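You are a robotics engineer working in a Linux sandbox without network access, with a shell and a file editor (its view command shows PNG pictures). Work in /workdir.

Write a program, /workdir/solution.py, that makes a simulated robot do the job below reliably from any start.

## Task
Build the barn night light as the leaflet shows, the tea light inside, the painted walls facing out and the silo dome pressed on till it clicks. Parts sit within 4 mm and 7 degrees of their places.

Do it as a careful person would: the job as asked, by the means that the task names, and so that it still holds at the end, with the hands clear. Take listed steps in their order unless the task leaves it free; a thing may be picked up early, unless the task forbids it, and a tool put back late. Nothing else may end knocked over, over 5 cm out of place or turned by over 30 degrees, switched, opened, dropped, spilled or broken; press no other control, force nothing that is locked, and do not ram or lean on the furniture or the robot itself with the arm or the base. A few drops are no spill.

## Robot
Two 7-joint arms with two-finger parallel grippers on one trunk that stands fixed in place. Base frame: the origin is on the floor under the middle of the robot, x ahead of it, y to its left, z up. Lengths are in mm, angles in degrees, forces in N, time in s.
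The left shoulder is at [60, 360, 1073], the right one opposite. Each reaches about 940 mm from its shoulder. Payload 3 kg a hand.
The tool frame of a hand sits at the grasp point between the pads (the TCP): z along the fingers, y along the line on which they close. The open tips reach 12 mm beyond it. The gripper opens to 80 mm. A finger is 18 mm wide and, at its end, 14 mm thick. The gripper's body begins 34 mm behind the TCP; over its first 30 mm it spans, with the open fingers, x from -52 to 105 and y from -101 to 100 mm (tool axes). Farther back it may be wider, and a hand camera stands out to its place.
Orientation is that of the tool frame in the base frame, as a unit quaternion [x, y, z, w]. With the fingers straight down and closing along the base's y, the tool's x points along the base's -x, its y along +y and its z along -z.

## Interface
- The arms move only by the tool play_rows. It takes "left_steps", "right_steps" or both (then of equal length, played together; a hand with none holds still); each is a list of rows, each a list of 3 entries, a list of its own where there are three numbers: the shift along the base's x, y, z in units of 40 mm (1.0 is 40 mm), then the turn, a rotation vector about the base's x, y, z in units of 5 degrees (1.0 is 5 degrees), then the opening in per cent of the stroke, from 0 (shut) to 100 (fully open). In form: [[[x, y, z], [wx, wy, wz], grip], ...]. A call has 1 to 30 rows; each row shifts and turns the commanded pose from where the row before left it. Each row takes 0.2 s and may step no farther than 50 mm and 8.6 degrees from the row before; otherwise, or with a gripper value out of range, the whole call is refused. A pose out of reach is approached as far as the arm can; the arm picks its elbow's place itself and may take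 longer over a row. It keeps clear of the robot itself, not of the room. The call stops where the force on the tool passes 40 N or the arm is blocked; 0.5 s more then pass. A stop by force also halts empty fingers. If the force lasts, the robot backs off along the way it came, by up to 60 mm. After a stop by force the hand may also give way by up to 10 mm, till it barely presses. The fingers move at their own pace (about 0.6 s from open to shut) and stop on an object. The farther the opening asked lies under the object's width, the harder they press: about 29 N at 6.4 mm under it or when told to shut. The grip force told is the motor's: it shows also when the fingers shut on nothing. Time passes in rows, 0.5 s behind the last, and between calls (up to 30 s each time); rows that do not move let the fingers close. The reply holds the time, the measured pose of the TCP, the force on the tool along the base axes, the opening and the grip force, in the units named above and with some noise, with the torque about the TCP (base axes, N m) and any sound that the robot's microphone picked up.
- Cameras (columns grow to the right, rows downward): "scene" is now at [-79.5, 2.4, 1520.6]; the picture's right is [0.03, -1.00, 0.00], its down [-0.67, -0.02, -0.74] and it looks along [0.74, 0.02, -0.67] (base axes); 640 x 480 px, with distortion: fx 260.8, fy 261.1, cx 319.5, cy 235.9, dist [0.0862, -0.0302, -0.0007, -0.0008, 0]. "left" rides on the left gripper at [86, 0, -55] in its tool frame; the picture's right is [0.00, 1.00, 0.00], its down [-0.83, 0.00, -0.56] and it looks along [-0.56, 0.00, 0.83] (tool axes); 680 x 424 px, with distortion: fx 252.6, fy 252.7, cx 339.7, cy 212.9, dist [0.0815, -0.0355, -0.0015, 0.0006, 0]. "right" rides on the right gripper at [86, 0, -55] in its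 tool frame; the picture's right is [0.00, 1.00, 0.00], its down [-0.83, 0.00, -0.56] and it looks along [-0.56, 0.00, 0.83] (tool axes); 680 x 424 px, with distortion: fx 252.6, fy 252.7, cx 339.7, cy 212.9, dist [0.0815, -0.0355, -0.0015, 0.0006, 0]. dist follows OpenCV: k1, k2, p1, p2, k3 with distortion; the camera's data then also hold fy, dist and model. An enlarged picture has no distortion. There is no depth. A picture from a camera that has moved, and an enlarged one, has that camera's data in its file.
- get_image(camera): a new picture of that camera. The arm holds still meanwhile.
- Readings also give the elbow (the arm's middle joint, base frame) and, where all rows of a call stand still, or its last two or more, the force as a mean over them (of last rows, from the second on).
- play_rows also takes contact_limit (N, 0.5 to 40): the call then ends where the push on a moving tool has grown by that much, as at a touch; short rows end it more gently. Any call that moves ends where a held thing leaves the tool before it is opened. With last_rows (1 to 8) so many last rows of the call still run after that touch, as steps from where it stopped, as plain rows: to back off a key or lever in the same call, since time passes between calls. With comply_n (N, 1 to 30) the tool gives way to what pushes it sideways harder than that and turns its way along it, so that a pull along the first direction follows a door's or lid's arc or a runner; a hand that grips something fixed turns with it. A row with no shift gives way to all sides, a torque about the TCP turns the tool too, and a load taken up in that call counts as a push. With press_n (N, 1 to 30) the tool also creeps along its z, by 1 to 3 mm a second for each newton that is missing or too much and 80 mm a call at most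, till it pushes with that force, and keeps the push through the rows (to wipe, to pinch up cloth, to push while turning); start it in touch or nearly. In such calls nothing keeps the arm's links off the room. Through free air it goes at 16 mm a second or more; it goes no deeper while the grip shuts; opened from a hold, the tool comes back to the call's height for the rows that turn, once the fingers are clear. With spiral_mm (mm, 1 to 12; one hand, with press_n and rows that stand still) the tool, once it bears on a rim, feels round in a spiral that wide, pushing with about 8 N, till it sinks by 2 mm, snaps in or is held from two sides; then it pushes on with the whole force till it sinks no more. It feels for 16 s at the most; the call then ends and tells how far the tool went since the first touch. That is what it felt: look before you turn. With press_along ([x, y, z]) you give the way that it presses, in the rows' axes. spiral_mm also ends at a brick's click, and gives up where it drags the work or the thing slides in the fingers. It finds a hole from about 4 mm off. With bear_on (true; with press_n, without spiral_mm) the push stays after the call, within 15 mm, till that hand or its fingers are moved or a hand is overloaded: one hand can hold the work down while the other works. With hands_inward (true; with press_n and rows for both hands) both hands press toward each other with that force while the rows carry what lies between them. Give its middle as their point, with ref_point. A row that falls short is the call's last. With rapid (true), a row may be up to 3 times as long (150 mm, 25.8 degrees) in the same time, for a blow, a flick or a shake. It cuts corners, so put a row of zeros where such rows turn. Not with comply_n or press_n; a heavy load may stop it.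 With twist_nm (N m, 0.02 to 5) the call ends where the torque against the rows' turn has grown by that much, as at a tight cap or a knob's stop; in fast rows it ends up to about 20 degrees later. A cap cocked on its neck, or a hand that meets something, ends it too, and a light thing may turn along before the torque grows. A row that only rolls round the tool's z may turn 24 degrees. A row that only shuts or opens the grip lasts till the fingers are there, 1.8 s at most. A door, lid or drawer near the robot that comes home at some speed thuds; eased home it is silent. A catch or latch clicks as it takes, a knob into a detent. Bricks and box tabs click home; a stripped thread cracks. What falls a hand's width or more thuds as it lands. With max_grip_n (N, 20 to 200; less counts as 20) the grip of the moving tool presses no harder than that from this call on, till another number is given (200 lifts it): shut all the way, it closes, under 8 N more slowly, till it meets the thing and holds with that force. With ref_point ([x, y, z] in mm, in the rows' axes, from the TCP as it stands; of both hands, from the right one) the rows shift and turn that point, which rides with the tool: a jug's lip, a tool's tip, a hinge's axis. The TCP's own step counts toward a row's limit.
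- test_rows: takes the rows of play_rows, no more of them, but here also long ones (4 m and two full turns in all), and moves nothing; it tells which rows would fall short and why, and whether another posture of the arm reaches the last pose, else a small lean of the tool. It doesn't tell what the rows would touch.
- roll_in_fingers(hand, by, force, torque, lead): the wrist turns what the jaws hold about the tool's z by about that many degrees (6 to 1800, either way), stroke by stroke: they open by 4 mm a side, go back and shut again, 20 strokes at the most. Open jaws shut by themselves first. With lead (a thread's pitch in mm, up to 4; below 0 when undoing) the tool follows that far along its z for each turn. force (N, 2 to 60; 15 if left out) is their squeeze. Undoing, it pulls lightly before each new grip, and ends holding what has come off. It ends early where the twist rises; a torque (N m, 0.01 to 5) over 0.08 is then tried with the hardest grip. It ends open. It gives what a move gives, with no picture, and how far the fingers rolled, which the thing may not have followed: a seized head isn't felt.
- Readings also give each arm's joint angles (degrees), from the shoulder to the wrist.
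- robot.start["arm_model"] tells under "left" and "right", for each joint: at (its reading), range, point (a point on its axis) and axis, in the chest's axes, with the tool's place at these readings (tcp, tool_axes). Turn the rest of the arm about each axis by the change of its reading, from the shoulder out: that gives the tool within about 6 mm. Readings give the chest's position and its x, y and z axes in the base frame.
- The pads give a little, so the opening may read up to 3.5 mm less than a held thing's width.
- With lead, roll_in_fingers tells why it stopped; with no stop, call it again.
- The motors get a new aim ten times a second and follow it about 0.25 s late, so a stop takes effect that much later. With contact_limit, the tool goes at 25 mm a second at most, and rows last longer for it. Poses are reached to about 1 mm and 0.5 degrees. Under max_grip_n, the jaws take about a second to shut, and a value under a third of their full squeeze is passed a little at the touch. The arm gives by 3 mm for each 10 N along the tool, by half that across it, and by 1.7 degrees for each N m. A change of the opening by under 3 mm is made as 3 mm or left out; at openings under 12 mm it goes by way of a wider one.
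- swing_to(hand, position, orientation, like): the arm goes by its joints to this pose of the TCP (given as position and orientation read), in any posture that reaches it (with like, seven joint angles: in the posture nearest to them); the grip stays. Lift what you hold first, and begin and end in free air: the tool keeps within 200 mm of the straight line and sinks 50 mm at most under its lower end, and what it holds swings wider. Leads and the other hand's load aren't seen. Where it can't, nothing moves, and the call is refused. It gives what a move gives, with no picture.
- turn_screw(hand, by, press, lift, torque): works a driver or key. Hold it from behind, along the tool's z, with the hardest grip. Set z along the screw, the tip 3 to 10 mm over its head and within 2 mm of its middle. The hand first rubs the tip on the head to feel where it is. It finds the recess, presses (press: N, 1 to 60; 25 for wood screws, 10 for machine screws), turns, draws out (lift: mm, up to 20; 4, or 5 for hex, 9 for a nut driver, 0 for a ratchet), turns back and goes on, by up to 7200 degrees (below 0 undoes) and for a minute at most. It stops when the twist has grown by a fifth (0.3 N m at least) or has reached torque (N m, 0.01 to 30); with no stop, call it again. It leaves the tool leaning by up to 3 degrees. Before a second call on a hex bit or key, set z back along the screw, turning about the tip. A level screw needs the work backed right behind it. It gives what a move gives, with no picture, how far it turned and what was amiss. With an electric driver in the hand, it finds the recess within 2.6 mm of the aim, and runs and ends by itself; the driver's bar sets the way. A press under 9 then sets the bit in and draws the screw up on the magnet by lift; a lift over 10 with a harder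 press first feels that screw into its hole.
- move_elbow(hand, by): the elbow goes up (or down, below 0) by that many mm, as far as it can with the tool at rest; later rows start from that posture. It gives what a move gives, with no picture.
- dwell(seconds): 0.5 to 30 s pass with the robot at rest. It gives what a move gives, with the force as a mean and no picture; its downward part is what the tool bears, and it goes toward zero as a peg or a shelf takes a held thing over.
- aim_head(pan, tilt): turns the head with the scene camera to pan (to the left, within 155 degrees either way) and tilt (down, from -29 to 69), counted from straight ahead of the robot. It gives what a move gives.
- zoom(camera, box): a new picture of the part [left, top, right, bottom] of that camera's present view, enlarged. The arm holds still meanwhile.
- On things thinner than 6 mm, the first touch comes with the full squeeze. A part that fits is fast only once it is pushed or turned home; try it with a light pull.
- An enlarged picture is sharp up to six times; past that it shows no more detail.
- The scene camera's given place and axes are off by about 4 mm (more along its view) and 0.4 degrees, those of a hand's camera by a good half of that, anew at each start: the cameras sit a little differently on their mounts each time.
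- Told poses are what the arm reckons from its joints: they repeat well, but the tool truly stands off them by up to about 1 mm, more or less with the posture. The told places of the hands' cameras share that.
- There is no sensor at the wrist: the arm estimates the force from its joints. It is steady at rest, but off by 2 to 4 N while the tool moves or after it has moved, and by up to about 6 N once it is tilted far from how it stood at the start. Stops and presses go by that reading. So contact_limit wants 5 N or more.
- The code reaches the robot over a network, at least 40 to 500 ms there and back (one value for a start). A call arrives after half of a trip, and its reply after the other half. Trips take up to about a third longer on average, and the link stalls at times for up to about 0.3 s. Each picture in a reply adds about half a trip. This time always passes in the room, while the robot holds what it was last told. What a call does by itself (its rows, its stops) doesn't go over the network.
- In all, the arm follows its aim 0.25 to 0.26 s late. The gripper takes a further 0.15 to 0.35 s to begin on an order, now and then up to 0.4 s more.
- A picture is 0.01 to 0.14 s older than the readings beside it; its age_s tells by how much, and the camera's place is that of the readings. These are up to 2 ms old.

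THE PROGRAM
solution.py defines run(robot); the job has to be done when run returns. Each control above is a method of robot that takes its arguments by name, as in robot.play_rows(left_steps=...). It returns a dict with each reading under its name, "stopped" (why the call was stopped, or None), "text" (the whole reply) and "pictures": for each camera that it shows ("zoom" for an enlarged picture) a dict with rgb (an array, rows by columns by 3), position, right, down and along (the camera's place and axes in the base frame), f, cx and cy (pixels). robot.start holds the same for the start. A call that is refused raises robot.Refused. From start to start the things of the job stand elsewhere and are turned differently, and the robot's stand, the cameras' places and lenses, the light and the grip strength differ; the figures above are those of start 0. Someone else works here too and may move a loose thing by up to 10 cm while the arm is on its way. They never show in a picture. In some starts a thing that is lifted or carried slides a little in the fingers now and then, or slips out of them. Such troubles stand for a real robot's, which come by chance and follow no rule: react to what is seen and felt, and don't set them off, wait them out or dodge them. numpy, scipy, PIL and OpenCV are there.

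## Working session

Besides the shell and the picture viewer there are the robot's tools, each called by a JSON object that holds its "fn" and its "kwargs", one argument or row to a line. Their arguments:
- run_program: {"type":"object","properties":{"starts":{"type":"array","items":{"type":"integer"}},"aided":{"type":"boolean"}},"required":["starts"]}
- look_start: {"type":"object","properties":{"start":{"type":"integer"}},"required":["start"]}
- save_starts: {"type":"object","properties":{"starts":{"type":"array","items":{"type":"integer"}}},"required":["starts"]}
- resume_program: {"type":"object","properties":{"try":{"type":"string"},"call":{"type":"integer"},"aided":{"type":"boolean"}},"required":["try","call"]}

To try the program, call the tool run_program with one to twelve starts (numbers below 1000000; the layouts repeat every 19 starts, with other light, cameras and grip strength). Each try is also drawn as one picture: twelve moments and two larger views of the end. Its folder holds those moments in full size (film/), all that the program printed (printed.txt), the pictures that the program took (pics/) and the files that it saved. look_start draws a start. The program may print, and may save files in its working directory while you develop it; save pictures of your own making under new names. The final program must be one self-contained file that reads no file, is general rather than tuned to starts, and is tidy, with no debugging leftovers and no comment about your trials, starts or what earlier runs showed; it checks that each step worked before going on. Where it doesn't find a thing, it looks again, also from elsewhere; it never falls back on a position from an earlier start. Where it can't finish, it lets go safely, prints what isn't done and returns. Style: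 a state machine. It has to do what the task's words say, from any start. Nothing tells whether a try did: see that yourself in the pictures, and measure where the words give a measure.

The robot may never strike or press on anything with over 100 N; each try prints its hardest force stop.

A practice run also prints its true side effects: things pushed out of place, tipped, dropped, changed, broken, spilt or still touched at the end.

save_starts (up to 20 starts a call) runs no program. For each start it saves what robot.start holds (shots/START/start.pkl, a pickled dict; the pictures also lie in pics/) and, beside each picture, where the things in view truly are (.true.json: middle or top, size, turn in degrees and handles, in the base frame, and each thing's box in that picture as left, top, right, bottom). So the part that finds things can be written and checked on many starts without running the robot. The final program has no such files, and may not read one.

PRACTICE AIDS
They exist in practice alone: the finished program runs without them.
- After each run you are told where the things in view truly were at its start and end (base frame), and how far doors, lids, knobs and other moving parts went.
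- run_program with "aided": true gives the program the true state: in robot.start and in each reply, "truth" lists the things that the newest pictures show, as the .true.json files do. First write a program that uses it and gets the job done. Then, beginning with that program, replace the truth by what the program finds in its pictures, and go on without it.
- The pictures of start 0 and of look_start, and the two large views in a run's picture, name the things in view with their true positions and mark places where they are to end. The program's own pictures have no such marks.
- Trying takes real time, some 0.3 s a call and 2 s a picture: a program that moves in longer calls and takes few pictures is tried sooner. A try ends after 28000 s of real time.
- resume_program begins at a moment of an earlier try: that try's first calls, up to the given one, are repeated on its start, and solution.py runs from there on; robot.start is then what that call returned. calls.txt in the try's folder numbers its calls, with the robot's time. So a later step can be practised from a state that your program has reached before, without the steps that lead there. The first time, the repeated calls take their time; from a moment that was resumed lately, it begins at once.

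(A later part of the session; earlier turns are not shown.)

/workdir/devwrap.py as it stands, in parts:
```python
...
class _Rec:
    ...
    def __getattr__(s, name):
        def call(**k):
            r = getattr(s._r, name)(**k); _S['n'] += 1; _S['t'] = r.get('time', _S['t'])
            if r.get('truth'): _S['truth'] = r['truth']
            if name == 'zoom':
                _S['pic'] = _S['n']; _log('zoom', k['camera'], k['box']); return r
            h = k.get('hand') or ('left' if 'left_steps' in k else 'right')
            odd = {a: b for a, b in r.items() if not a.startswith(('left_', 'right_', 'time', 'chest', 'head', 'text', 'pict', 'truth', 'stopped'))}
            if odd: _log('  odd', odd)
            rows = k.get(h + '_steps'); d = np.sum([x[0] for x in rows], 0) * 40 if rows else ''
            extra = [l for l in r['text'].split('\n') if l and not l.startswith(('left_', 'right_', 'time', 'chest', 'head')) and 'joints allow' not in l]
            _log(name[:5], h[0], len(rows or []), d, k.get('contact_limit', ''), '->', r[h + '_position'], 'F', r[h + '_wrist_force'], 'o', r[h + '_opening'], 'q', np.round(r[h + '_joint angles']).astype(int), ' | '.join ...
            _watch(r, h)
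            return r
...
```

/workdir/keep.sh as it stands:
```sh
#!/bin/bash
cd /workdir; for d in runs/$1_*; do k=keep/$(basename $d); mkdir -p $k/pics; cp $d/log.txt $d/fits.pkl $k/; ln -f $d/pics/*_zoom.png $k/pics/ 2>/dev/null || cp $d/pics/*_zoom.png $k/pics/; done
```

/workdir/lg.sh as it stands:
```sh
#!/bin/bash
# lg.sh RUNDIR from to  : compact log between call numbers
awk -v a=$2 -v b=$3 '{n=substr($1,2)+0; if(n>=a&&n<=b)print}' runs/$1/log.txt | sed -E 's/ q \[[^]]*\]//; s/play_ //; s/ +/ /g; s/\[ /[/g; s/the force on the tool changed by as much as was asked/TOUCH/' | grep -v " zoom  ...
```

{"fn": "run_program", "kwargs": {
  "starts": [19,7,10,2,3,6,9,11],
  "aided": true
}}

```text
start 19: the program ran to its end; ended at 1110 s after 470 calls; force stops 0; side effects: none; picture: runs/018_start19/film.png
truly, at the start (base frame, mm): barn base board middle [803.0, 5.0, 801.0], turned -101.0 degrees; barn gable middle [842.0, 392.0, 802.0], turned -98.0 degrees; barn gable middle [824.0, 265.0, 802.0], turned -98.0 degrees; barn side wall middle [772.0, 401.0, 780.0], turned -98.0 degrees; barn side wall middle [755.0, 275.0, 780.0], turned -98.0 degrees; plywood pine middle [708.0, 447.0, 791.0], turned -98.0 degrees; plywood pine middle [681.0, 248.0, 791.0], turned -98.0 degrees; plywood sunflower middle [699.0, 379.0, 782.0], turned -98.0 degrees; plywood sunflower middle [690.0, 316.0, 782.0], turned -98.0 degrees; picket fence middle [641.0, 437.0, 772.0], turned -98.0 degrees; picket fence middle [619.0, 275.0, 772.0], turned -98.0 degrees; battery tea light middle [650.0, 13.0, 757.0], turned -92.0 degrees; barn roof middle [928.0, -264.0, 777.0], turned -87.0 degrees; cupola middle [629.0, 112.0, 754.0], turned -85.0 degrees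; heart finial middle [630.0, 356.0, 768.0], turned -98.0 degrees; silo ring middle [646.0, -196.0, 755.0], turned -85.0 degrees
truly, at the end (base frame, mm): barn base board middle [665.0, 64.0, 801.0], turned -98.0 degrees; barn gable middle [735.0, 90.0, 806.0], turned 82.0 degrees; barn gable middle [647.0, 102.0, 806.0], turned -98.0 degrees; barn side wall middle [697.0, 139.0, 784.0], turned 172.0 degrees; barn side wall middle [685.0, 52.0, 784.0], turned -8.0 degrees; plywood pine middle [739.0, 183.0, 795.0], turned -98.0 degrees; plywood pine middle [704.0, -76.0, 795.0], turned -98.0 degrees; plywood sunflower middle [670.0, 190.0, 786.0], turned -98.0 degrees; plywood sunflower middle [633.0, -61.0, 786.0], turned -98.0 degrees; picket fence middle [615.0, 187.0, 776.0], turned -98.0 degrees; picket fence middle [589.0, -2.0, 776.0], turned -98.0 degrees; battery tea light middle [692.0, 96.0, 775.0], turned -11.0 degrees; barn roof middle [691.0, 96.0, 848.0], turned -98.0 degrees; cupola middle [691.0, 96.0, 890.0], turned -98.0 degrees; heart finial middle [691.0, 96.0, 914.0], turned -98.0 degrees; silo ring middle [686.0, -17.0, 777.0], turned -49.0 degrees
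[317] Trouble: the dome is not where it was
[470] All parts are on.

start 7: the program ran to its end; ended at 344 s after 145 calls; force stops 0; side effects: none; picture: runs/018_start7/film.png
truly, at the start (base frame, mm): barn base board middle [811.0, -53.0, 801.0], turned -99.0 degrees; barn gable middle [848.0, 334.0, 802.0], turned -99.0 degrees; barn gable middle [828.0, 208.0, 802.0], turned -99.0 degrees; barn side wall middle [779.0, 345.0, 780.0], turned -99.0 degrees; barn side wall middle [758.0, 219.0, 780.0], turned -99.0 degrees; plywood pine middle [716.0, 392.0, 791.0], turned -99.0 degrees; plywood pine middle [684.0, 195.0, 791.0], turned -99.0 degrees; plywood sunflower middle [705.0, 325.0, 782.0], turned -99.0 degrees; plywood sunflower middle [694.0, 262.0, 782.0], turned -99.0 degrees; picket fence middle [649.0, 385.0, 772.0], turned -99.0 degrees; picket fence middle [622.0, 223.0, 772.0], turned -99.0 degrees; battery tea light middle [655.0, -92.0, 757.0], turned -64.0 degrees; barn roof middle [822.0, -310.0, 777.0], turned -101.0 degrees; cupola middle [687.0, 123.0, 754.0], turned -95.0 degrees; heart finial middle [635.0, 304.0, 768.0], turned -99.0 degrees; silo ring middle [627.0, -263.0, 755.0], turned -111.0 degrees
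truly, at the end (base frame, mm): barn base board middle [631.0, 18.0, 801.0], turned -100.0 degrees; barn gable middle [702.0, 41.0, 806.0], turned 81.0 degrees; barn gable middle [615.0, 56.0, 806.0], turned -100.0 degrees; barn side wall middle [775.0, 364.0, 780.0], turned -102.0 degrees; barn side wall middle [749.0, 239.0, 780.0], turned -101.0 degrees; plywood pine middle [713.0, 414.0, 791.0], turned -102.0 degrees; plywood pine middle [674.0, 218.0, 791.0], turned -102.0 degrees; plywood sunflower middle [699.0, 348.0, 782.0], turned -99.0 degrees; plywood sunflower middle [687.0, 285.0, 782.0], turned -101.0 degrees; picket fence middle [646.0, 409.0, 772.0], turned -102.0 degrees; picket fence middle [613.0, 248.0, 772.0], turned -102.0 degrees; battery tea light middle [659.0, 49.0, 775.0], turned -104.0 degrees; barn roof middle [822.0, -310.0, 777.0], turned -101.0 degrees; cupola middle [604.0, -457.0, 754.0], turned -90.0 degrees; heart finial middle [630.0, 328.0, 768.0], turned -102.0 degrees; silo ring middle [627.0, -263.0, 755.0], turned -111.0 degrees
[139] Trouble: the board is not where it was
[145] Not done: back gable, left wall, right wall, roof, cupola, heart, lower white ring, red ring, upper white ring, dome, left sunflower, right sunflower, right pine, left pine, right fence, left fence

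start 10: the program ran to its end; ended at 413 s after 202 calls; force stops 0; side effects: none; picture: runs/018_start10/film.png
truly, at the start (base frame, mm): barn base board middle [811.0, -72.0, 801.0], turned -114.0 degrees; barn gable middle [856.0, 317.0, 802.0], turned -97.0 degrees; barn gable middle [840.0, 190.0, 802.0], turned -97.0 degrees; barn side wall middle [787.0, 325.0, 780.0], turned -97.0 degrees; barn side wall middle [771.0, 198.0, 780.0], turned -97.0 degrees; plywood pine middle [722.0, 370.0, 791.0], turned -97.0 degrees; plywood pine middle [697.0, 171.0, 791.0], turned -97.0 degrees; plywood sunflower middle [713.0, 302.0, 782.0], turned -97.0 degrees; plywood sunflower middle [705.0, 239.0, 782.0], turned -97.0 degrees; picket fence middle [655.0, 360.0, 772.0], turned -97.0 degrees; picket fence middle [635.0, 197.0, 772.0], turned -97.0 degrees; battery tea light middle [593.0, -116.0, 757.0], turned -98.0 degrees; barn roof middle [817.0, -379.0, 777.0], turned -95.0 degrees; cupola middle [610.0, -59.0, 754.0], turned -117.0 degrees; heart finial middle [645.0, 279.0, 768.0], turned -97.0 degrees; silo ring middle [593.0, -236.0, 755.0], turned -86.0 degrees
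truly, at the end (base frame, mm): barn base board middle [663.0, -23.0, 801.0], turned -121.0 degrees; barn gable middle [790.0, -56.0, 757.0], turned 60.0 degrees; barn gable middle [662.0, 19.0, 806.0], turned -121.0 degrees; barn side wall middle [769.0, 348.0, 780.0], turned -98.0 degrees; barn side wall middle [752.0, 221.0, 780.0], turned -97.0 degrees; plywood pine middle [704.0, 393.0, 791.0], turned -98.0 degrees; plywood pine middle [678.0, 194.0, 791.0], turned -97.0 degrees; plywood sunflower middle [695.0, 326.0, 782.0], turned -97.0 degrees; plywood sunflower middle [687.0, 262.0, 782.0], turned -97.0 degrees; picket fence middle [637.0, 383.0, 772.0], turned -97.0 degrees; picket fence middle [616.0, 220.0, 772.0], turned -97.0 degrees; battery tea light middle [701.0, -4.0, 775.0], turned -174.0 degrees; barn roof middle [817.0, -379.0, 777.0], turned -95.0 degrees; cupola middle [568.0, -468.0, 754.0], turned -90.0 degrees; heart finial middle [627.0, 302.0, 768.0], turned -97.0 degrees; silo ring middle [593.0, -236.0, 755.0], turned -86.0 degrees
[29] Trouble: the tea light is not where it was
[73] Trouble: the cupola is turned
[196] Trouble: the back gable does not go in
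[202] Not done: back gable, left wall, right wall, roof, cupola, heart, lower white ring, red ring, upper white ring, dome, left sunflower, right sunflower, right pine, left pine, right fence, left fence

start 2: the program ran to its end; ended at 82 s after 39 calls; force stops 0; side effects: none; picture: runs/018_start2/film.png
truly, at the start (base frame, mm): barn base board middle [764.0, -34.0, 801.0], turned -89.0 degrees; barn gable middle [816.0, 376.0, 802.0], turned -96.0 degrees; barn gable middle [803.0, 248.0, 802.0], turned -96.0 degrees; barn side wall middle [746.0, 382.0, 780.0], turned -96.0 degrees; barn side wall middle [734.0, 255.0, 780.0], turned -96.0 degrees; plywood pine middle [680.0, 425.0, 791.0], turned -96.0 degrees; plywood pine middle [661.0, 226.0, 791.0], turned -96.0 degrees; plywood sunflower middle [673.0, 357.0, 782.0], turned -96.0 degrees; plywood sunflower middle [667.0, 294.0, 782.0], turned -96.0 degrees; picket fence middle [614.0, 413.0, 772.0], turned -96.0 degrees; picket fence middle [598.0, 250.0, 772.0], turned -96.0 degrees; battery tea light middle [607.0, -44.0, 757.0], turned -66.0 degrees; barn roof middle [891.0, -310.0, 777.0], turned -77.0 degrees; cupola middle [632.0, 152.0, 754.0], turned -120.0 degrees; heart finial middle [606.0, 332.0, 768.0], turned -96.0 degrees; silo ring middle [603.0, -171.0, 755.0], turned -66.0 degrees
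truly, at the end (base frame, mm): barn base board middle [764.0, -34.0, 801.0], turned -89.0 degrees; barn gable middle [816.0, 376.0, 802.0], turned -96.0 degrees; barn gable middle [803.0, 248.0, 802.0], turned -96.0 degrees; barn side wall middle [746.0, 382.0, 780.0], turned -96.0 degrees; barn side wall middle [734.0, 255.0, 780.0], turned -96.0 degrees; plywood pine middle [680.0, 425.0, 791.0], turned -96.0 degrees; plywood pine middle [661.0, 226.0, 791.0], turned -96.0 degrees; plywood sunflower middle [673.0, 357.0, 782.0], turned -96.0 degrees; plywood sunflower middle [667.0, 294.0, 782.0], turned -96.0 degrees; picket fence middle [614.0, 413.0, 772.0], turned -96.0 degrees; picket fence middle [598.0, 250.0, 772.0], turned -96.0 degrees; battery tea light middle [607.0, -44.0, 757.0], turned -65.0 degrees; barn roof middle [891.0, -310.0, 777.0], turned -77.0 degrees; cupola middle [632.0, 152.0, 754.0], turned -120.0 degrees; heart finial middle [606.0, 332.0, 768.0], turned -96.0 degrees; silo ring middle [603.0, -171.0, 755.0], turned -66.0 degrees
[34] Trouble: stopped in row 6 (left hand): the held thing left the tool; the commanded pose is now the measured one
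[39] Not done: tea light, front gable, back gable, left wall, right wall, roof, cupola, heart, lower white ring, red ring, upper white ring, dome, left sunflower, right sunflower, right pine, left pine, right fence, left fence

start 3: the program ran to its end; ended at 1020 s after 479 calls; force stops 0; side effects: none; picture: runs/018_start3/film.png
truly, at the start (base frame, mm): barn base board middle [775.0, 23.0, 801.0], turned -97.0 degrees; barn gable middle [859.0, 478.0, 802.0], turned -66.0 degrees; barn gable middle [911.0, 361.0, 802.0], turned -66.0 degrees; barn side wall middle [795.0, 450.0, 780.0], turned -66.0 degrees; barn side wall middle [847.0, 333.0, 780.0], turned -66.0 degrees; plywood pine middle [717.0, 454.0, 791.0], turned -66.0 degrees; plywood pine middle [798.0, 272.0, 791.0], turned -66.0 degrees; plywood sunflower middle [744.0, 392.0, 782.0], turned -66.0 degrees; plywood sunflower middle [770.0, 334.0, 782.0], turned -66.0 degrees; picket fence middle [665.0, 412.0, 772.0], turned -66.0 degrees; picket fence middle [731.0, 262.0, 772.0], turned -66.0 degrees; battery tea light middle [624.0, -102.0, 757.0], turned -78.0 degrees; barn roof middle [845.0, -256.0, 777.0], turned -64.0 degrees; cupola middle [629.0, 34.0, 754.0], turned -81.0 degrees; heart finial middle [698.0, 337.0, 768.0], turned -66.0 degrees; silo ring middle [605.0, -207.0, 755.0], turned -53.0 degrees
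truly, at the end (base frame, mm): barn base board middle [692.0, 43.0, 801.0], turned -112.0 degrees; barn gable middle [766.0, 51.0, 806.0], turned 68.0 degrees; barn gable middle [684.0, 84.0, 806.0], turned -112.0 degrees; barn side wall middle [742.0, 108.0, 784.0], turned 158.0 degrees; barn side wall middle [709.0, 27.0, 784.0], turned -22.0 degrees; plywood pine middle [794.0, 140.0, 795.0], turned -112.0 degrees; plywood pine middle [695.0, -103.0, 795.0], turned -112.0 degrees; plywood sunflower middle [728.0, 164.0, 786.0], turned -112.0 degrees; plywood sunflower middle [630.0, -70.0, 786.0], turned -112.0 degrees; picket fence middle [674.0, 175.0, 776.0], turned -112.0 degrees; picket fence middle [602.0, -1.0, 776.0], turned -112.0 degrees; battery tea light middle [725.0, 68.0, 775.0], turned -71.0 degrees; barn roof middle [725.0, 67.0, 848.0], turned -112.0 degrees; cupola middle [725.0, 68.0, 890.0], turned -112.0 degrees; heart finial middle [726.0, 68.0, 914.0], turned -112.0 degrees; silo ring middle [692.0, -41.0, 777.0], turned -31.0 degrees
[479] All parts are on.

start 6: the program ran to its end; ended at 876 s after 422 calls; force stops 0; side effects: none; picture: runs/018_start6/film.png
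truly, at the start (base frame, mm): barn base board middle [809.0, 30.0, 801.0], turned -82.0 degrees; barn gable middle [835.0, 425.0, 802.0], turned -89.0 degrees; barn gable middle [837.0, 297.0, 802.0], turned -89.0 degrees; barn side wall middle [765.0, 424.0, 780.0], turned -89.0 degrees; barn side wall middle [767.0, 296.0, 780.0], turned -89.0 degrees; plywood pine middle [694.0, 458.0, 791.0], turned -89.0 degrees; plywood pine middle [698.0, 258.0, 791.0], turned -89.0 degrees; plywood sunflower middle [695.0, 390.0, 782.0], turned -89.0 degrees; plywood sunflower middle [697.0, 326.0, 782.0], turned -89.0 degrees; picket fence middle [629.0, 439.0, 772.0], turned -89.0 degrees; picket fence middle [633.0, 275.0, 772.0], turned -89.0 degrees; battery tea light middle [645.0, -113.0, 757.0], turned -95.0 degrees; barn roof middle [865.0, -289.0, 777.0], turned -94.0 degrees; cupola middle [650.0, 107.0, 754.0], turned -69.0 degrees; heart finial middle [631.0, 357.0, 768.0], turned -89.0 degrees; silo ring middle [602.0, -190.0, 755.0], turned -123.0 degrees
truly, at the end (base frame, mm): barn base board middle [654.0, 71.0, 801.0], turned -89.0 degrees; barn gable middle [719.0, 107.0, 806.0], turned 90.0 degrees; barn gable middle [631.0, 106.0, 806.0], turned -89.0 degrees; barn side wall middle [675.0, 151.0, 784.0], turned -180.0 degrees; barn side wall middle [676.0, 63.0, 784.0], turned 1.0 degrees; plywood pine middle [710.0, 200.0, 795.0], turned -89.0 degrees; plywood pine middle [714.0, -62.0, 795.0], turned -89.0 degrees; plywood sunflower middle [640.0, 196.0, 786.0], turned -89.0 degrees; plywood sunflower middle [642.0, -57.0, 786.0], turned -89.0 degrees; picket fence middle [625.0, 458.0, 772.0], turned -91.0 degrees; picket fence middle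 [624.0, 294.0, 772.0], turned -91.0 degrees; battery tea light middle [676.0, 106.0, 775.0], turned -124.0 degrees; barn roof middle [676.0, 107.0, 848.0], turned -89.0 degrees; cupola middle [676.0, 107.0, 890.0], turned -89.0 degrees; heart finial middle [676.0, 107.0, 914.0], turned -89.0 degrees; silo ring middle [687.0, -6.0, 777.0], turned -123.0 degrees
[83] Trouble: the cupola is turned
[412] Trouble: no grasp suits the right fence
[416] Trouble: no grasp suits the right fence
[418] Trouble: no grasp suits the right fence
[420] Trouble: no grasp suits the right fence
[422] Not done: right fence, left fence

start 9: the program ran to its end; ended at 1070 s after 462 calls; force stops 0; side effects: none; picture: runs/018_start9/film.png
truly, at the start (base frame, mm): barn base board middle [780.0, -14.0, 801.0], turned -92.0 degrees; barn gable middle [970.0, 351.0, 802.0], turned -106.0 degrees; barn gable middle [935.0, 228.0, 802.0], turned -106.0 degrees; barn side wall middle [903.0, 370.0, 780.0], turned -106.0 degrees; barn side wall middle [867.0, 247.0, 780.0], turned -106.0 degrees; plywood pine middle [845.0, 424.0, 791.0], turned -106.0 degrees; plywood pine middle [790.0, 232.0, 791.0], turned -106.0 degrees; plywood sunflower middle [827.0, 359.0, 782.0], turned -106.0 degrees; plywood sunflower middle [809.0, 297.0, 782.0], turned -106.0 degrees; picket fence middle [778.0, 425.0, 772.0], turned -106.0 degrees; picket fence middle [733.0, 267.0, 772.0], turned -106.0 degrees; battery tea light middle [625.0, -62.0, 757.0], turned -123.0 degrees; barn roof middle [862.0, -283.0, 777.0], turned -105.0 degrees; cupola middle [633.0, 32.0, 754.0], turned -91.0 degrees; heart finial middle [755.0, 346.0, 768.0], turned -106.0 degrees; silo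 ring middle [621.0, -217.0, 755.0], turned -62.0 degrees
truly, at the end (base frame, mm): barn base board middle [664.0, 53.0, 801.0], turned -101.0 degrees; barn gable middle [735.0, 75.0, 806.0], turned 79.0 degrees; barn gable middle [648.0, 91.0, 806.0], turned -101.0 degrees; barn side wall middle [700.0, 126.0, 784.0], turned 169.0 degrees; barn side wall middle [684.0, 40.0, 784.0], turned -11.0 degrees; plywood pine middle [744.0, 167.0, 795.0], turned -101.0 degrees; plywood pine middle [695.0, -90.0, 795.0], turned -101.0 degrees; plywood sunflower middle [675.0, 178.0, 786.0], turned -101.0 degrees; plywood sunflower middle [626.0, -70.0, 786.0], turned -101.0 degrees; picket fence middle [621.0, 178.0, 776.0], turned -101.0 degrees; picket fence middle [585.0, -8.0, 776.0], turned -101.0 degrees; battery tea light middle [692.0, 82.0, 775.0], turned 166.0 degrees; barn roof middle [692.0, 83.0, 848.0], turned -101.0 degrees; cupola middle [693.0, 83.0, 890.0], turned -101.0 degrees; heart finial middle [693.0, 83.0, 914.0], turned -101.0 degrees; silo ring middle [681.0, -30.0, 837.0], turned -42.0 degrees
[462] All parts are on.

start 11: the program ran to its end; ended at 102 s after 52 calls; force stops 0; side effects: none; picture: runs/018_start11/film.png
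truly, at the start (base frame, mm): barn base board middle [783.0, 52.0, 801.0], turned -78.0 degrees; barn gable middle [818.0, 432.0, 802.0], turned -101.0 degrees; barn gable middle [794.0, 307.0, 802.0], turned -101.0 degrees; barn side wall middle [750.0, 446.0, 780.0], turned -101.0 degrees; barn side wall middle [725.0, 320.0, 780.0], turned -101.0 degrees; plywood pine middle [688.0, 495.0, 791.0], turned -101.0 degrees; plywood pine middle [649.0, 298.0, 791.0], turned -101.0 degrees; plywood sunflower middle [675.0, 428.0, 782.0], turned -101.0 degrees; plywood sunflower middle [663.0, 365.0, 782.0], turned -101.0 degrees; picket fence middle [621.0, 489.0, 772.0], turned -101.0 degrees; picket fence middle [589.0, 329.0, 772.0], turned -101.0 degrees; battery tea light middle [611.0, 11.0, 757.0], turned -97.0 degrees; barn roof middle [926.0, -205.0, 777.0], turned -100.0 degrees; cupola middle [592.0, 86.0, 754.0], turned -90.0 degrees; heart finial middle [605.0, 409.0, 768.0], turned -101.0 degrees; silo ring middle [593.0, -165.0, 755.0], turned -122.0 degrees
truly, at the end (base frame, mm): barn base board middle [783.0, 52.0, 801.0], turned -78.0 degrees; barn gable middle [818.0, 432.0, 802.0], turned -101.0 degrees; barn gable middle [794.0, 307.0, 802.0], turned -101.0 degrees; barn side wall middle [750.0, 446.0, 780.0], turned -101.0 degrees; barn side wall middle [725.0, 320.0, 780.0], turned -101.0 degrees; plywood pine middle [688.0, 495.0, 791.0], turned -101.0 degrees; plywood pine middle [649.0, 298.0, 791.0], turned -101.0 degrees; plywood sunflower middle [675.0, 428.0, 782.0], turned -101.0 degrees; plywood sunflower middle [663.0, 365.0, 782.0], turned -101.0 degrees; picket fence middle [621.0, 489.0, 772.0], turned -101.0 degrees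; picket fence middle [589.0, 329.0, 772.0], turned -101.0 degrees; battery tea light middle [611.0, 11.0, 757.0], turned -97.0 degrees; barn roof middle [926.0, -205.0, 777.0], turned -100.0 degrees; cupola middle [592.0, 86.0, 754.0], turned -90.0 degrees; heart finial middle [605.0, 409.0, 768.0], turned -101.0 degrees; silo ring middle [593.0, -165.0, 755.0], turned -122.0 degrees
[12] Trouble: the left camera does not find the board
[24] Trouble: the left camera does not find the board
[36] Trouble: the left camera does not find the board
[48] Trouble: the left camera does not find the board
[52] Not done: tea light, front gable, back gable, left wall, right wall, roof, cupola, heart, lower white ring, red ring, upper white ring, dome, left sunflower, right sunflower, right pine, left pine, right fence, left fence
```

```bash
cd /workdir; ./keep.sh 018; grep -E "SLIP|odd" runs/018*/log.txt | sed -E 's#runs/018_##; s#/log.txt##; s/ +/ /g' | cut -c1-170 | head -50; echo; ./lg.sh 018_start2 29 35; ./lg.sh 018_start11 3 12 150| grep board; ./lg.sh 018_start7 128 139 170 | grep fit
```

```text
start10:[5 16] odd {"left joints allow a turn about the tool's z of": [140.0, -200.0]}
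start10:[7 19] odd {"left joints allow a turn about the tool's z of": [200.0, -150.0]}
start10:[9 22] odd {"left joints allow a turn about the tool's z of": [250.0, -100.0]}
start10:[11 26] odd {"left joints allow a turn about the tool's z of": [300.0, -50.0]}
start10:[13 31] odd {"left joints allow a turn about the tool's z of": [230.0, -150.0]}
start10:[15 37] odd {"right joints allow a turn about the tool's z of": [200.0, -140.0]}
start10:[17 41] odd {"right joints allow a turn about the tool's z of": [150.0, -190.0]}
start10:[19 45] odd {"right joints allow a turn about the tool's z of": [100.0, -240.0]}
start10:[21 48] odd {"right joints allow a turn about the tool's z of": [60.0, -300.0]}
start10:[23 54] odd {"right joints allow a turn about the tool's z of": [150.0, -230.0]}
start10:[27 62] odd {"right joints allow a turn about the tool's z of": [240.0, -140.0]}
start10:[28 64] odd {"right joints allow a turn about the tool's z of": [250.0, -140.0]}
start10:[30 66] odd {"right joints allow a turn about the tool's z of": [240.0, -140.0]}
start10:[31 71] odd {"right joints allow a turn about the tool's z of": [190.0, -230.0]}
start10:[35 80] odd {"right joints allow a turn about the tool's z of": [230.0, -150.0]}
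start10:[36 82] odd {"right joints allow a turn about the tool's z of": [250.0, -150.0]}
start10:[38 84] odd {"right joints allow a turn about the tool's z of": [250.0, -150.0]}
start10:[39 87] odd {"right joints allow a turn about the tool's z of": [250.0, -150.0]}
start10:[40 88] odd {"right joints allow a turn about the tool's z of": [250.0, -150.0]}
start10:[41 90] odd {"right joints allow a turn about the tool's z of": [250.0, -150.0]}
start10:[42 92] odd {"right joints allow a turn about the tool's z of": [250.0, -150.0]}
start10:[43 95] odd {"right joints allow a turn about the tool's z of": [230.0, -150.0]}
start10:[44 98] odd {"right joints allow a turn about the tool's z of": [150.0, -200.0]}
start10:[45 100] odd {"right joints allow a turn about the tool's z of": [150.0, -200.0]}
start10:[47 103] odd {"right joints allow a turn about the tool's z of": [150.0, -200.0]}
start10:[49 108] odd {"right joints allow a turn about the tool's z of": [150.0, -200.0]}
start10:[50 110] odd {"right joints allow a turn about the tool's z of": [150.0, -200.0]}
start10:[51 112] odd {"right joints allow a turn about the tool's z of": [150.0, -200.0]}
start10:[52 114] odd {"right joints allow a turn about the tool's z of": [150.0, -200.0]}
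start10:[53 116] odd {"right joints allow a turn about the tool's z of": [140.0, -210.0]}
start10:[55 121] odd {"right joints allow a turn about the tool's z of": [140.0, -230.0]}
start10:[57 127] odd {"left joints allow a turn about the tool's z of": [330.0, -60.0]}
start10:[58 129] odd {"left joints allow a turn about the tool's z of": [330.0, -60.0]}
start10:[60 131] odd {"left joints allow a turn about the tool's z of": [330.0, -60.0]}
start10:[61 134] odd {"left joints allow a turn about the tool's z of": [330.0, -60.0]}
start10:[62 135] odd {"left joints allow a turn about the tool's z of": [330.0, -60.0]}
start10:[63 137] odd {"left joints allow a turn about the tool's z of": [330.0, -60.0]}
start10:[64 140] odd {"left joints allow a turn about the tool's z of": [330.0, -60.0]}
start10:[65 141] odd {"left joints allow a turn about the tool's z of": [330.0, -60.0]}
start10:[66 143] odd {"left joints allow a turn about the tool's z of": [330.0, -60.0]}
start10:[68 145] odd {"left joints allow a turn about the tool's z of": [330.0, -60.0]}
start10:[69 149] odd {"left joints allow a turn about the tool's z of": [230.0, -190.0]}
start10:[71 155] odd {"right joints allow a turn about the tool's z of": [150.0, -210.0]}
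start10:[72 157] odd {"right joints allow a turn about the tool's z of": [180.0, -210.0]}
start10:[74 159] odd {"right joints allow a turn about the tool's z of": [150.0, -210.0]}
start10:[75 164] odd {"right joints allow a turn about the tool's z of": [190.0, -230.0]}
start10:[79 171] odd {"right joints allow a turn about the tool's z of": [70.0, -290.0]}
start10:[80 173] odd {"right joints allow a turn about the tool's z of": [90.0, -290.0]}
start10:[82 176] odd {"right joints allow a turn about the tool's z of": [90.0, -290.0]}
start10:[83 178] odd {"right joints allow a turn about the tool's z of": [90.0, -290.0]}

[29 62] fit#72 tea light 0.88/140 [1.35 0.14 0. 0. 0. 0. ] @ [607.77 -44.26 740. ] -30.0 true-err [0.77 -0.26 0.5 ] 36.0 tilt 0
[30 64] odd {"left joints allow a turn about the tool's z of": [250.0, -140.0]}
[30 64] l 6 [1.3 0.1 -25.5] -> [607.5, -44.0, 794.1] F [-0.1, 1.8, -0.1] o 48.1 
[31 67] odd {"left joints allow a turn about the tool's z of": [250.0, -140.0]}
[31 67] l 13 [-0.1 0. -30.5] 9.0 -> [607.1, -43.8, 764.0] F [0.8, 1.1, 0.9] o 48.1 
[32 68] odd {"left joints allow a turn about the tool's z of": [250.0, -140.0]}
[32 68] l 4 [0. -0.1 -4.1] 9.0 -> [607.4, -44.0, 760.1] F [0.2, -0.2, -1.0] o 48.1 
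[33 70] odd {"left joints allow a turn about the tool's z of": [250.0, -140.0]}
[33 70] l 2 [0 0 0] -> [607.5, -44.5, 760.0] F [-0.1, 0.0, 0.8] o 33.8 
[34 72] odd {"left joints allow a turn about the tool's z of": [250.0, -140.0]}
[34 72] l 6 [0. -0.3 14.3] -> [607.1, -44.2, 774.0] F [-0.7, -1.1, -0.4] o 23.9 stopped in row 6 (left hand): the held thing left the tool; the commanded pose is now the measured one
[34 72] SLIP tea light tool-frame [1.83 0.17 14.39] at [607.0, -44.0, 757.0] tilt 0 yaw -65.0
[34 72] PRINT Trouble: stopped in row 6 (left hand): the held thing left the tool; the commanded pose is now the measured one
[34 72] == recover tea light
[34 72] == finish tea light
[35 73] odd {"left joints allow a turn about the tool's z of": [250.0, -140.0]}
[35 73] l 2 [0 0 0] -> [607.1, -44.2, 773.9] F [-0.7, -1.1, -0.5] o 34.1 
[4 5] fit#0 board 0.91/717 [-5.98 8.18 0. 0. 0. 0.02] @ [764.79 68.29 762. ] -78.0 
[4 5] fit#1 board 0.91/717 [-2.67 3.9 0. 0. 0. 6.02] @ [764.79 68.29 762. ] -78.0 
[4 5] fit#2 board 0.91/717 [-2.65 1.16 0. 0. 0. -5.98] @ [764.79 68.29 762. ] -78.0 
[4 5] fit#3 board 0.91/717 [-3.63 13.47 0. 0. 0. 12.02] @ [764.78 68.29 762. ] -78.0 
[4 5] fit#4 board 0.91/717 [-10.29 18.85 0. 0. 0. 18.02] @ [764.78 68.29 762. ] -78.0 
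[4 5] fit#5 board 0.91/717 [-2.16 8.44 0. 0. 0. -11.98] @ [764.79 68.29 762. ] -78.0 
[6 14] fit#54 board 0.38/583 [-12.07 12.85 3.71 0.2 0.01 0.48] @ [774.84 82.77 765.71] -77.5 
[8 18] fit#55 board 0.36/591 [1.3 -1.77 -0.2 -0.25 -0.2 -0.1 ] @ [773.39 81.12 765.51] -77.6 
[10 21] fit#56 board 0.38/548 [3.04 2.23 -2.07 0.43 -0.19 0.05] @ [776.23 78.62 763.44] -77.6 
[12 24] fit#57 board 0.41/729 [2.23 0.98 3.14 -0.69 -0.07 -0.01] @ [777.64 76.68 766.6 ] -77.6 
[12 24] PRINT Trouble: the left camera does not find the board
[128 304] fit#104 rack 0.62/367 [-0.44 0.01 -0.77 0. 0. -0.05] @ [727.54 307.85 757.23] -101.6 
[137 327] fit#105 board 0.60/590 [-1.06 -1.09 -0.08 0. 0. 0.05] @ [631.16 16.79 761.92] -99.7 true-err [0.16 -1.21 -0.08] 0.3 tilt 0
[137 327] fit#106 back gable 0.78/326 [-0.12 0.52 -0.21 -0.02 -0.12 -0.32] @ [704.3 40.61 799.81] 80.3 true-err [0.15 -1.24 -0.69] 0.3 tilt 0
[139 330] fit#107 board 0.54/556 [-0.1 -0.19 0.11 0. 0. -0.03] @ [631.06 16.6 762.11] -99.7 true-err [0.06 -1.4 0.11] 0.3 tilt 0
```

```bash
cd /workdir && sed -i "s/('left_', 'right_', 'time', 'chest', 'head', 'text'/('left', 'right', 'time', 'chest', 'head', 'text'/" devwrap.py; for f in runs/018*/log.txt keep/018*/log.txt; do sed -i -E '/odd \{"(left|right) joints allow[^:]*: \[[^]]*\]\}$/d' $f; done; grep -E "SLIP|odd" runs/018*/log.txt | sed -E 's#runs/018_##; s#/log.txt##; s/ +/ /g' | cut -c1-170 | head -30; echo;  ./lg.sh 018_start10 146 170 170; python rf.py 18_7 104 107 103 100 full
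```

```text
start10:[158 338] SLIP back gable tool-frame [-0.31 -0.69 11.43] at [838.0, 339.0, 805.0] tilt 0 yaw -98.0
start10:[197 402] SLIP back gable tool-frame [ 1.37 3.06 -0.01] at [738.0, -27.0, 815.0] tilt 3 yaw 59.0
start10:[199 405] SLIP back gable tool-frame [ 0.33 -88.14 125.14] at [662.0, 19.0, 806.0] tilt 0 yaw -121.0
start10:[200 406] odd {'left hand out of reach, approached as far as the arm can': 'row 1'}
start19:[59 135] odd {'left hand out of reach, approached as far as the arm can': 'row 1'}
start19:[143 338] odd {'left hand out of reach, approached as far as the arm can': 'row 1'}
start19:[154 362] odd {'left hand out of reach, approached as far as the arm can': 'row 1'}
start19:[271 648] odd {'right hand out of reach, approached as far as the arm can': 'row 1'}
start19:[314 747] odd {'right hand out of reach, approached as far as the arm can': 'row 1'}
start19:[338 808] odd {"right joints allow a turn about the tool's z of": [150.0, -230.0], 'heard': 'snap'}
start19:[344 822] odd {'right hand out of reach, approached as far as the arm can': 'row 1'}
start2:[34 72] SLIP tea light tool-frame [ 1.83 0.17 14.39] at [607.0, -44.0, 757.0] tilt 0 yaw -65.0
start2:[37 76] SLIP tea light tool-frame [ 13.97 0.09 134.38] at [607.0, -44.0, 757.0] tilt 0 yaw -65.0
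start3:[75 154] odd {'left hand out of reach, approached as far as the arm can': 'row 1'}
start3:[89 184] odd {'right hand out of reach, approached as far as the arm can': 'row 1'}
start3:[112 230] odd {'left hand out of reach, approached as far as the arm can': 'row 1'}
start3:[146 308] odd {'left hand out of reach, approached as far as the arm can': 'row 1'}
start3:[178 377] odd {'left hand out of reach, approached as far as the arm can': 'row 1'}
start3:[242 521] odd {'right hand out of reach, approached as far as the arm can': 'row 1'}
start3:[287 617] odd {'right hand out of reach, approached as far as the arm can': 'row 1'}
start3:[309 661] odd {'right hand out of reach, approached as far as the arm can': 'row 1'}
start3:[331 707] odd {'right hand out of reach, approached as far as the arm can': 'row 1'}
start3:[347 746] odd {"right joints allow a turn about the tool's z of": [140.0, -240.0], 'heard': 'snap'}
start3:[353 759] odd {'right hand out of reach, approached as far as the arm can': 'row 1'}
start6:[45 92] odd {'left hand out of reach, approached as far as the arm can': 'row 1'}
start6:[68 136] odd {'left hand out of reach, approached as far as the arm can': 'row 1'}
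start6:[222 472] odd {'right hand out of reach, approached as far as the arm can': 'row 1'}
start6:[287 605] odd {'right hand out of reach, approached as far as the arm can': 'row 1'}
start6:[324 688] odd {"right joints allow a turn about the tool's z of": [150.0, -220.0], 'heard': 'snap'}
start6:[330 700] odd {'right hand out of reach, approached as far as the arm can': 'row 1'}

[146 313] r 9 [-17. -3. -0.2] -> [656.7, 14.2, 846.4] F [-0.2, -2.4, -0.8] o 8.2 
[147 315] r 2 [0 0 0] -> [655.7, 16.1, 846.2] F [-1.1, 0.5, -1.1] o 18.1 
[148 317] r 8 [0. 0. 60.] -> [655.9, 15.9, 906.2] F [-0.5, 1.7, -1.3] o 18.1 
[149 317] fit#125 board 0.81/582 [6.58 2.31 -0.1 0. 0. 1. ] @ [662.58 -22.69 761.9 ] -121.0 true-err [-0.42 0.31 -0.1 ] -0.0 tilt 0
[149 317] == choose back gable
[149 317] == pick back gable
[149 317] plan left [0. -0. 83.5 0. -0. 180. ] 0 0
[150 322] r 22 [-225.8 -536.1 143.8] -> [429.7, -520.0, 1049.8] F [0.8, 1.3, -1.5] o 18.1 
[151 323] swing r 0 -> [429.8, -519.7, 1049.7] F [0.7, 1.1, -1.5] o 18.1 
[152 328] l 18 [407.7 -181.1 -148.2] -> [838.2, 339.0, 902.4] F [-0.5, 1.0, -1.2] o 21.0 
[153 328] fit#126 rack 0.58/341 [-0.13 -0.23 0.53 0. 0. -0.08] @ [724.56 289.38 758.53] -97.6 
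[154 330] l 6 [-0.2 -0.4 -26.5] -> [837.8, 338.9, 876.1] F [-1.3, 1.6, -1.8] o 21.0 
[155 333] l 12 [-0.1 0. -29.7] 9.0 -> [837.8, 338.8, 845.2] F [-1.2, 0.8, 0.8] o 21.0 
[156 334] l 4 [-0.1 0. -3.8] 9.0 -> [837.7, 339.1, 842.3] F [-1.9, 0.9, 0.2] o 21.0 
[157 336] l 2 [0 0 0] -> [837.7, 339.1, 842.4] F [-2.1, 0.9, 0.5] o 8.0 
[158 338] l 6 [0. 0.2 14.2] -> [837.5, 339.0, 855.8] F [-0.6, 2.0, -2.0] o 7.3 
[158 338] SLIP back gable tool-frame [-0.31 -0.69 11.43] at [838.0, 339.0, 805.0] tilt 0 yaw -98.0
[158 338] == carry back gable
[159 340] l 7 [-0.1 -0.1 123.6] -> [837.5, 338.5, 979.7] F [-1.0, 1.4, -0.1] o 7.3 
[160 347] l 30 [-94.4 -343.8 0. ] -> [742.8, -5.5, 980.0] F [-1.7, 0.6, -0.3] o 7.3 
[161 348] l 3 [-6.1 -22. 0. ] -> [736.9, -26.8, 979.7] F [-0.8, 2.3, -2.1] o 7.3 
[162 350] l 8 [0. 0. -97.] -> [736.5, -27.0, 882.3] F [0.4, 2.9, -0.9] o 7.3 
[162 350] == insert back gable
[163 350] fit#127 board 0.74/532 [-0.24 -0.26 0.75 0. 0. -0.09] @ [662.33 -22.95 762.75] -121.1 true-err [-0.67 0.05 0.75] -0.1 tilt 0
[163 350] fit#128 back gable 0.58/319 [0.19 -0.2 0.27 -0.09 0.19 0.04] @ [737.01 -26.54 798.39] 59.0 true-err [-0.14 0.47 11.89] -0.0 tilt 0
[164 353] l 9 [-0.1 -0.7 -21.8] 9.0 -> [737.2, -27.1, 861.3] F [-0.9, 3.3, -1.9] o 7.3 
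[165 353] fit#129 board 0.74/491 [0.04 0.14 0.6 0. 0. 0.02] @ [662.37 -22.81 762.6 ] -121.1 true-err [-0.63 0.19 0.6 ] -0.1 tilt 0
[165 353] fit#130 back gable 0.35/325 [0.15 0.02 0.28 -0.14 0.15 0.04] @ [737. -26.47 776.71] 59.0 true-err [0.09 0.5 11.21] -0.0 tilt 0
[166 357] l 22 [0. 0.1 -15.8] 9.0 -> [737.4, -28.2, 857.8] F [-0.7, 2.0, -1.2] o 7.3 stopped in row 13 (left hand): TOUCH; the commanded pose now lies on the row's line, 
[167 359] l 6 [0. 0. 12.9] -> [736.7, -27.9, 870.1] F [-0.5, 1.6, -2.6] o 7.3 
[167 359] == insert back gable
[168 359] fit#131 board 0.74/505 [-0. -0.03 0.78 0. 0. -0.02] @ [662.37 -22.84 762.78] -121.1 true-err [-0.63 0.16 0.78] -0.1 tilt 0
[168 359] fit#132 back gable 0.43/323 [0.15 0. 0.32 -0.09 0.07 0.02] @ [736.58 -27.17 785.72] 58.9 true-err [-0.25 -0.14 11.22] -0.1 tilt 0
[169 361] l 7 [-0.8 0.9 -9.4] 9.0 -> [736.5, -26.8, 861.1] F [0.0, 0.5, -1.6] o 7.3 
[170 361] fit#133 board 0.73/497 [-0.13 0.1 0.79 0. 0. 0.02] @ [662.25 -22.74 762.79] -121.1 true-err [-0.75 0.26 0.79] -0.1 tilt 0
[170 361] fit#134 back gable 0.35/326 [-0.01 0.01 -0.08 -0.17 0.13 0.08] @ [736.55 -26.05 776.9 ] 58.9 true-err [-0.55 0.02 11.4 ] -0.1 tilt 0
104 rack 0.62/367 [-0.44  0.01 -0.77  0.    0.   -0.05]
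107 board 0.54/556 [-0.1  -0.19  0.11  0.    0.   -0.03]
103 board 0.86/596 [ 4.22 -2.12  0.09  0.    0.    0.3 ]
100 board 0.79/608 [ 0.4  -0.07 -0.31  0.    0.    0.1 ]
```

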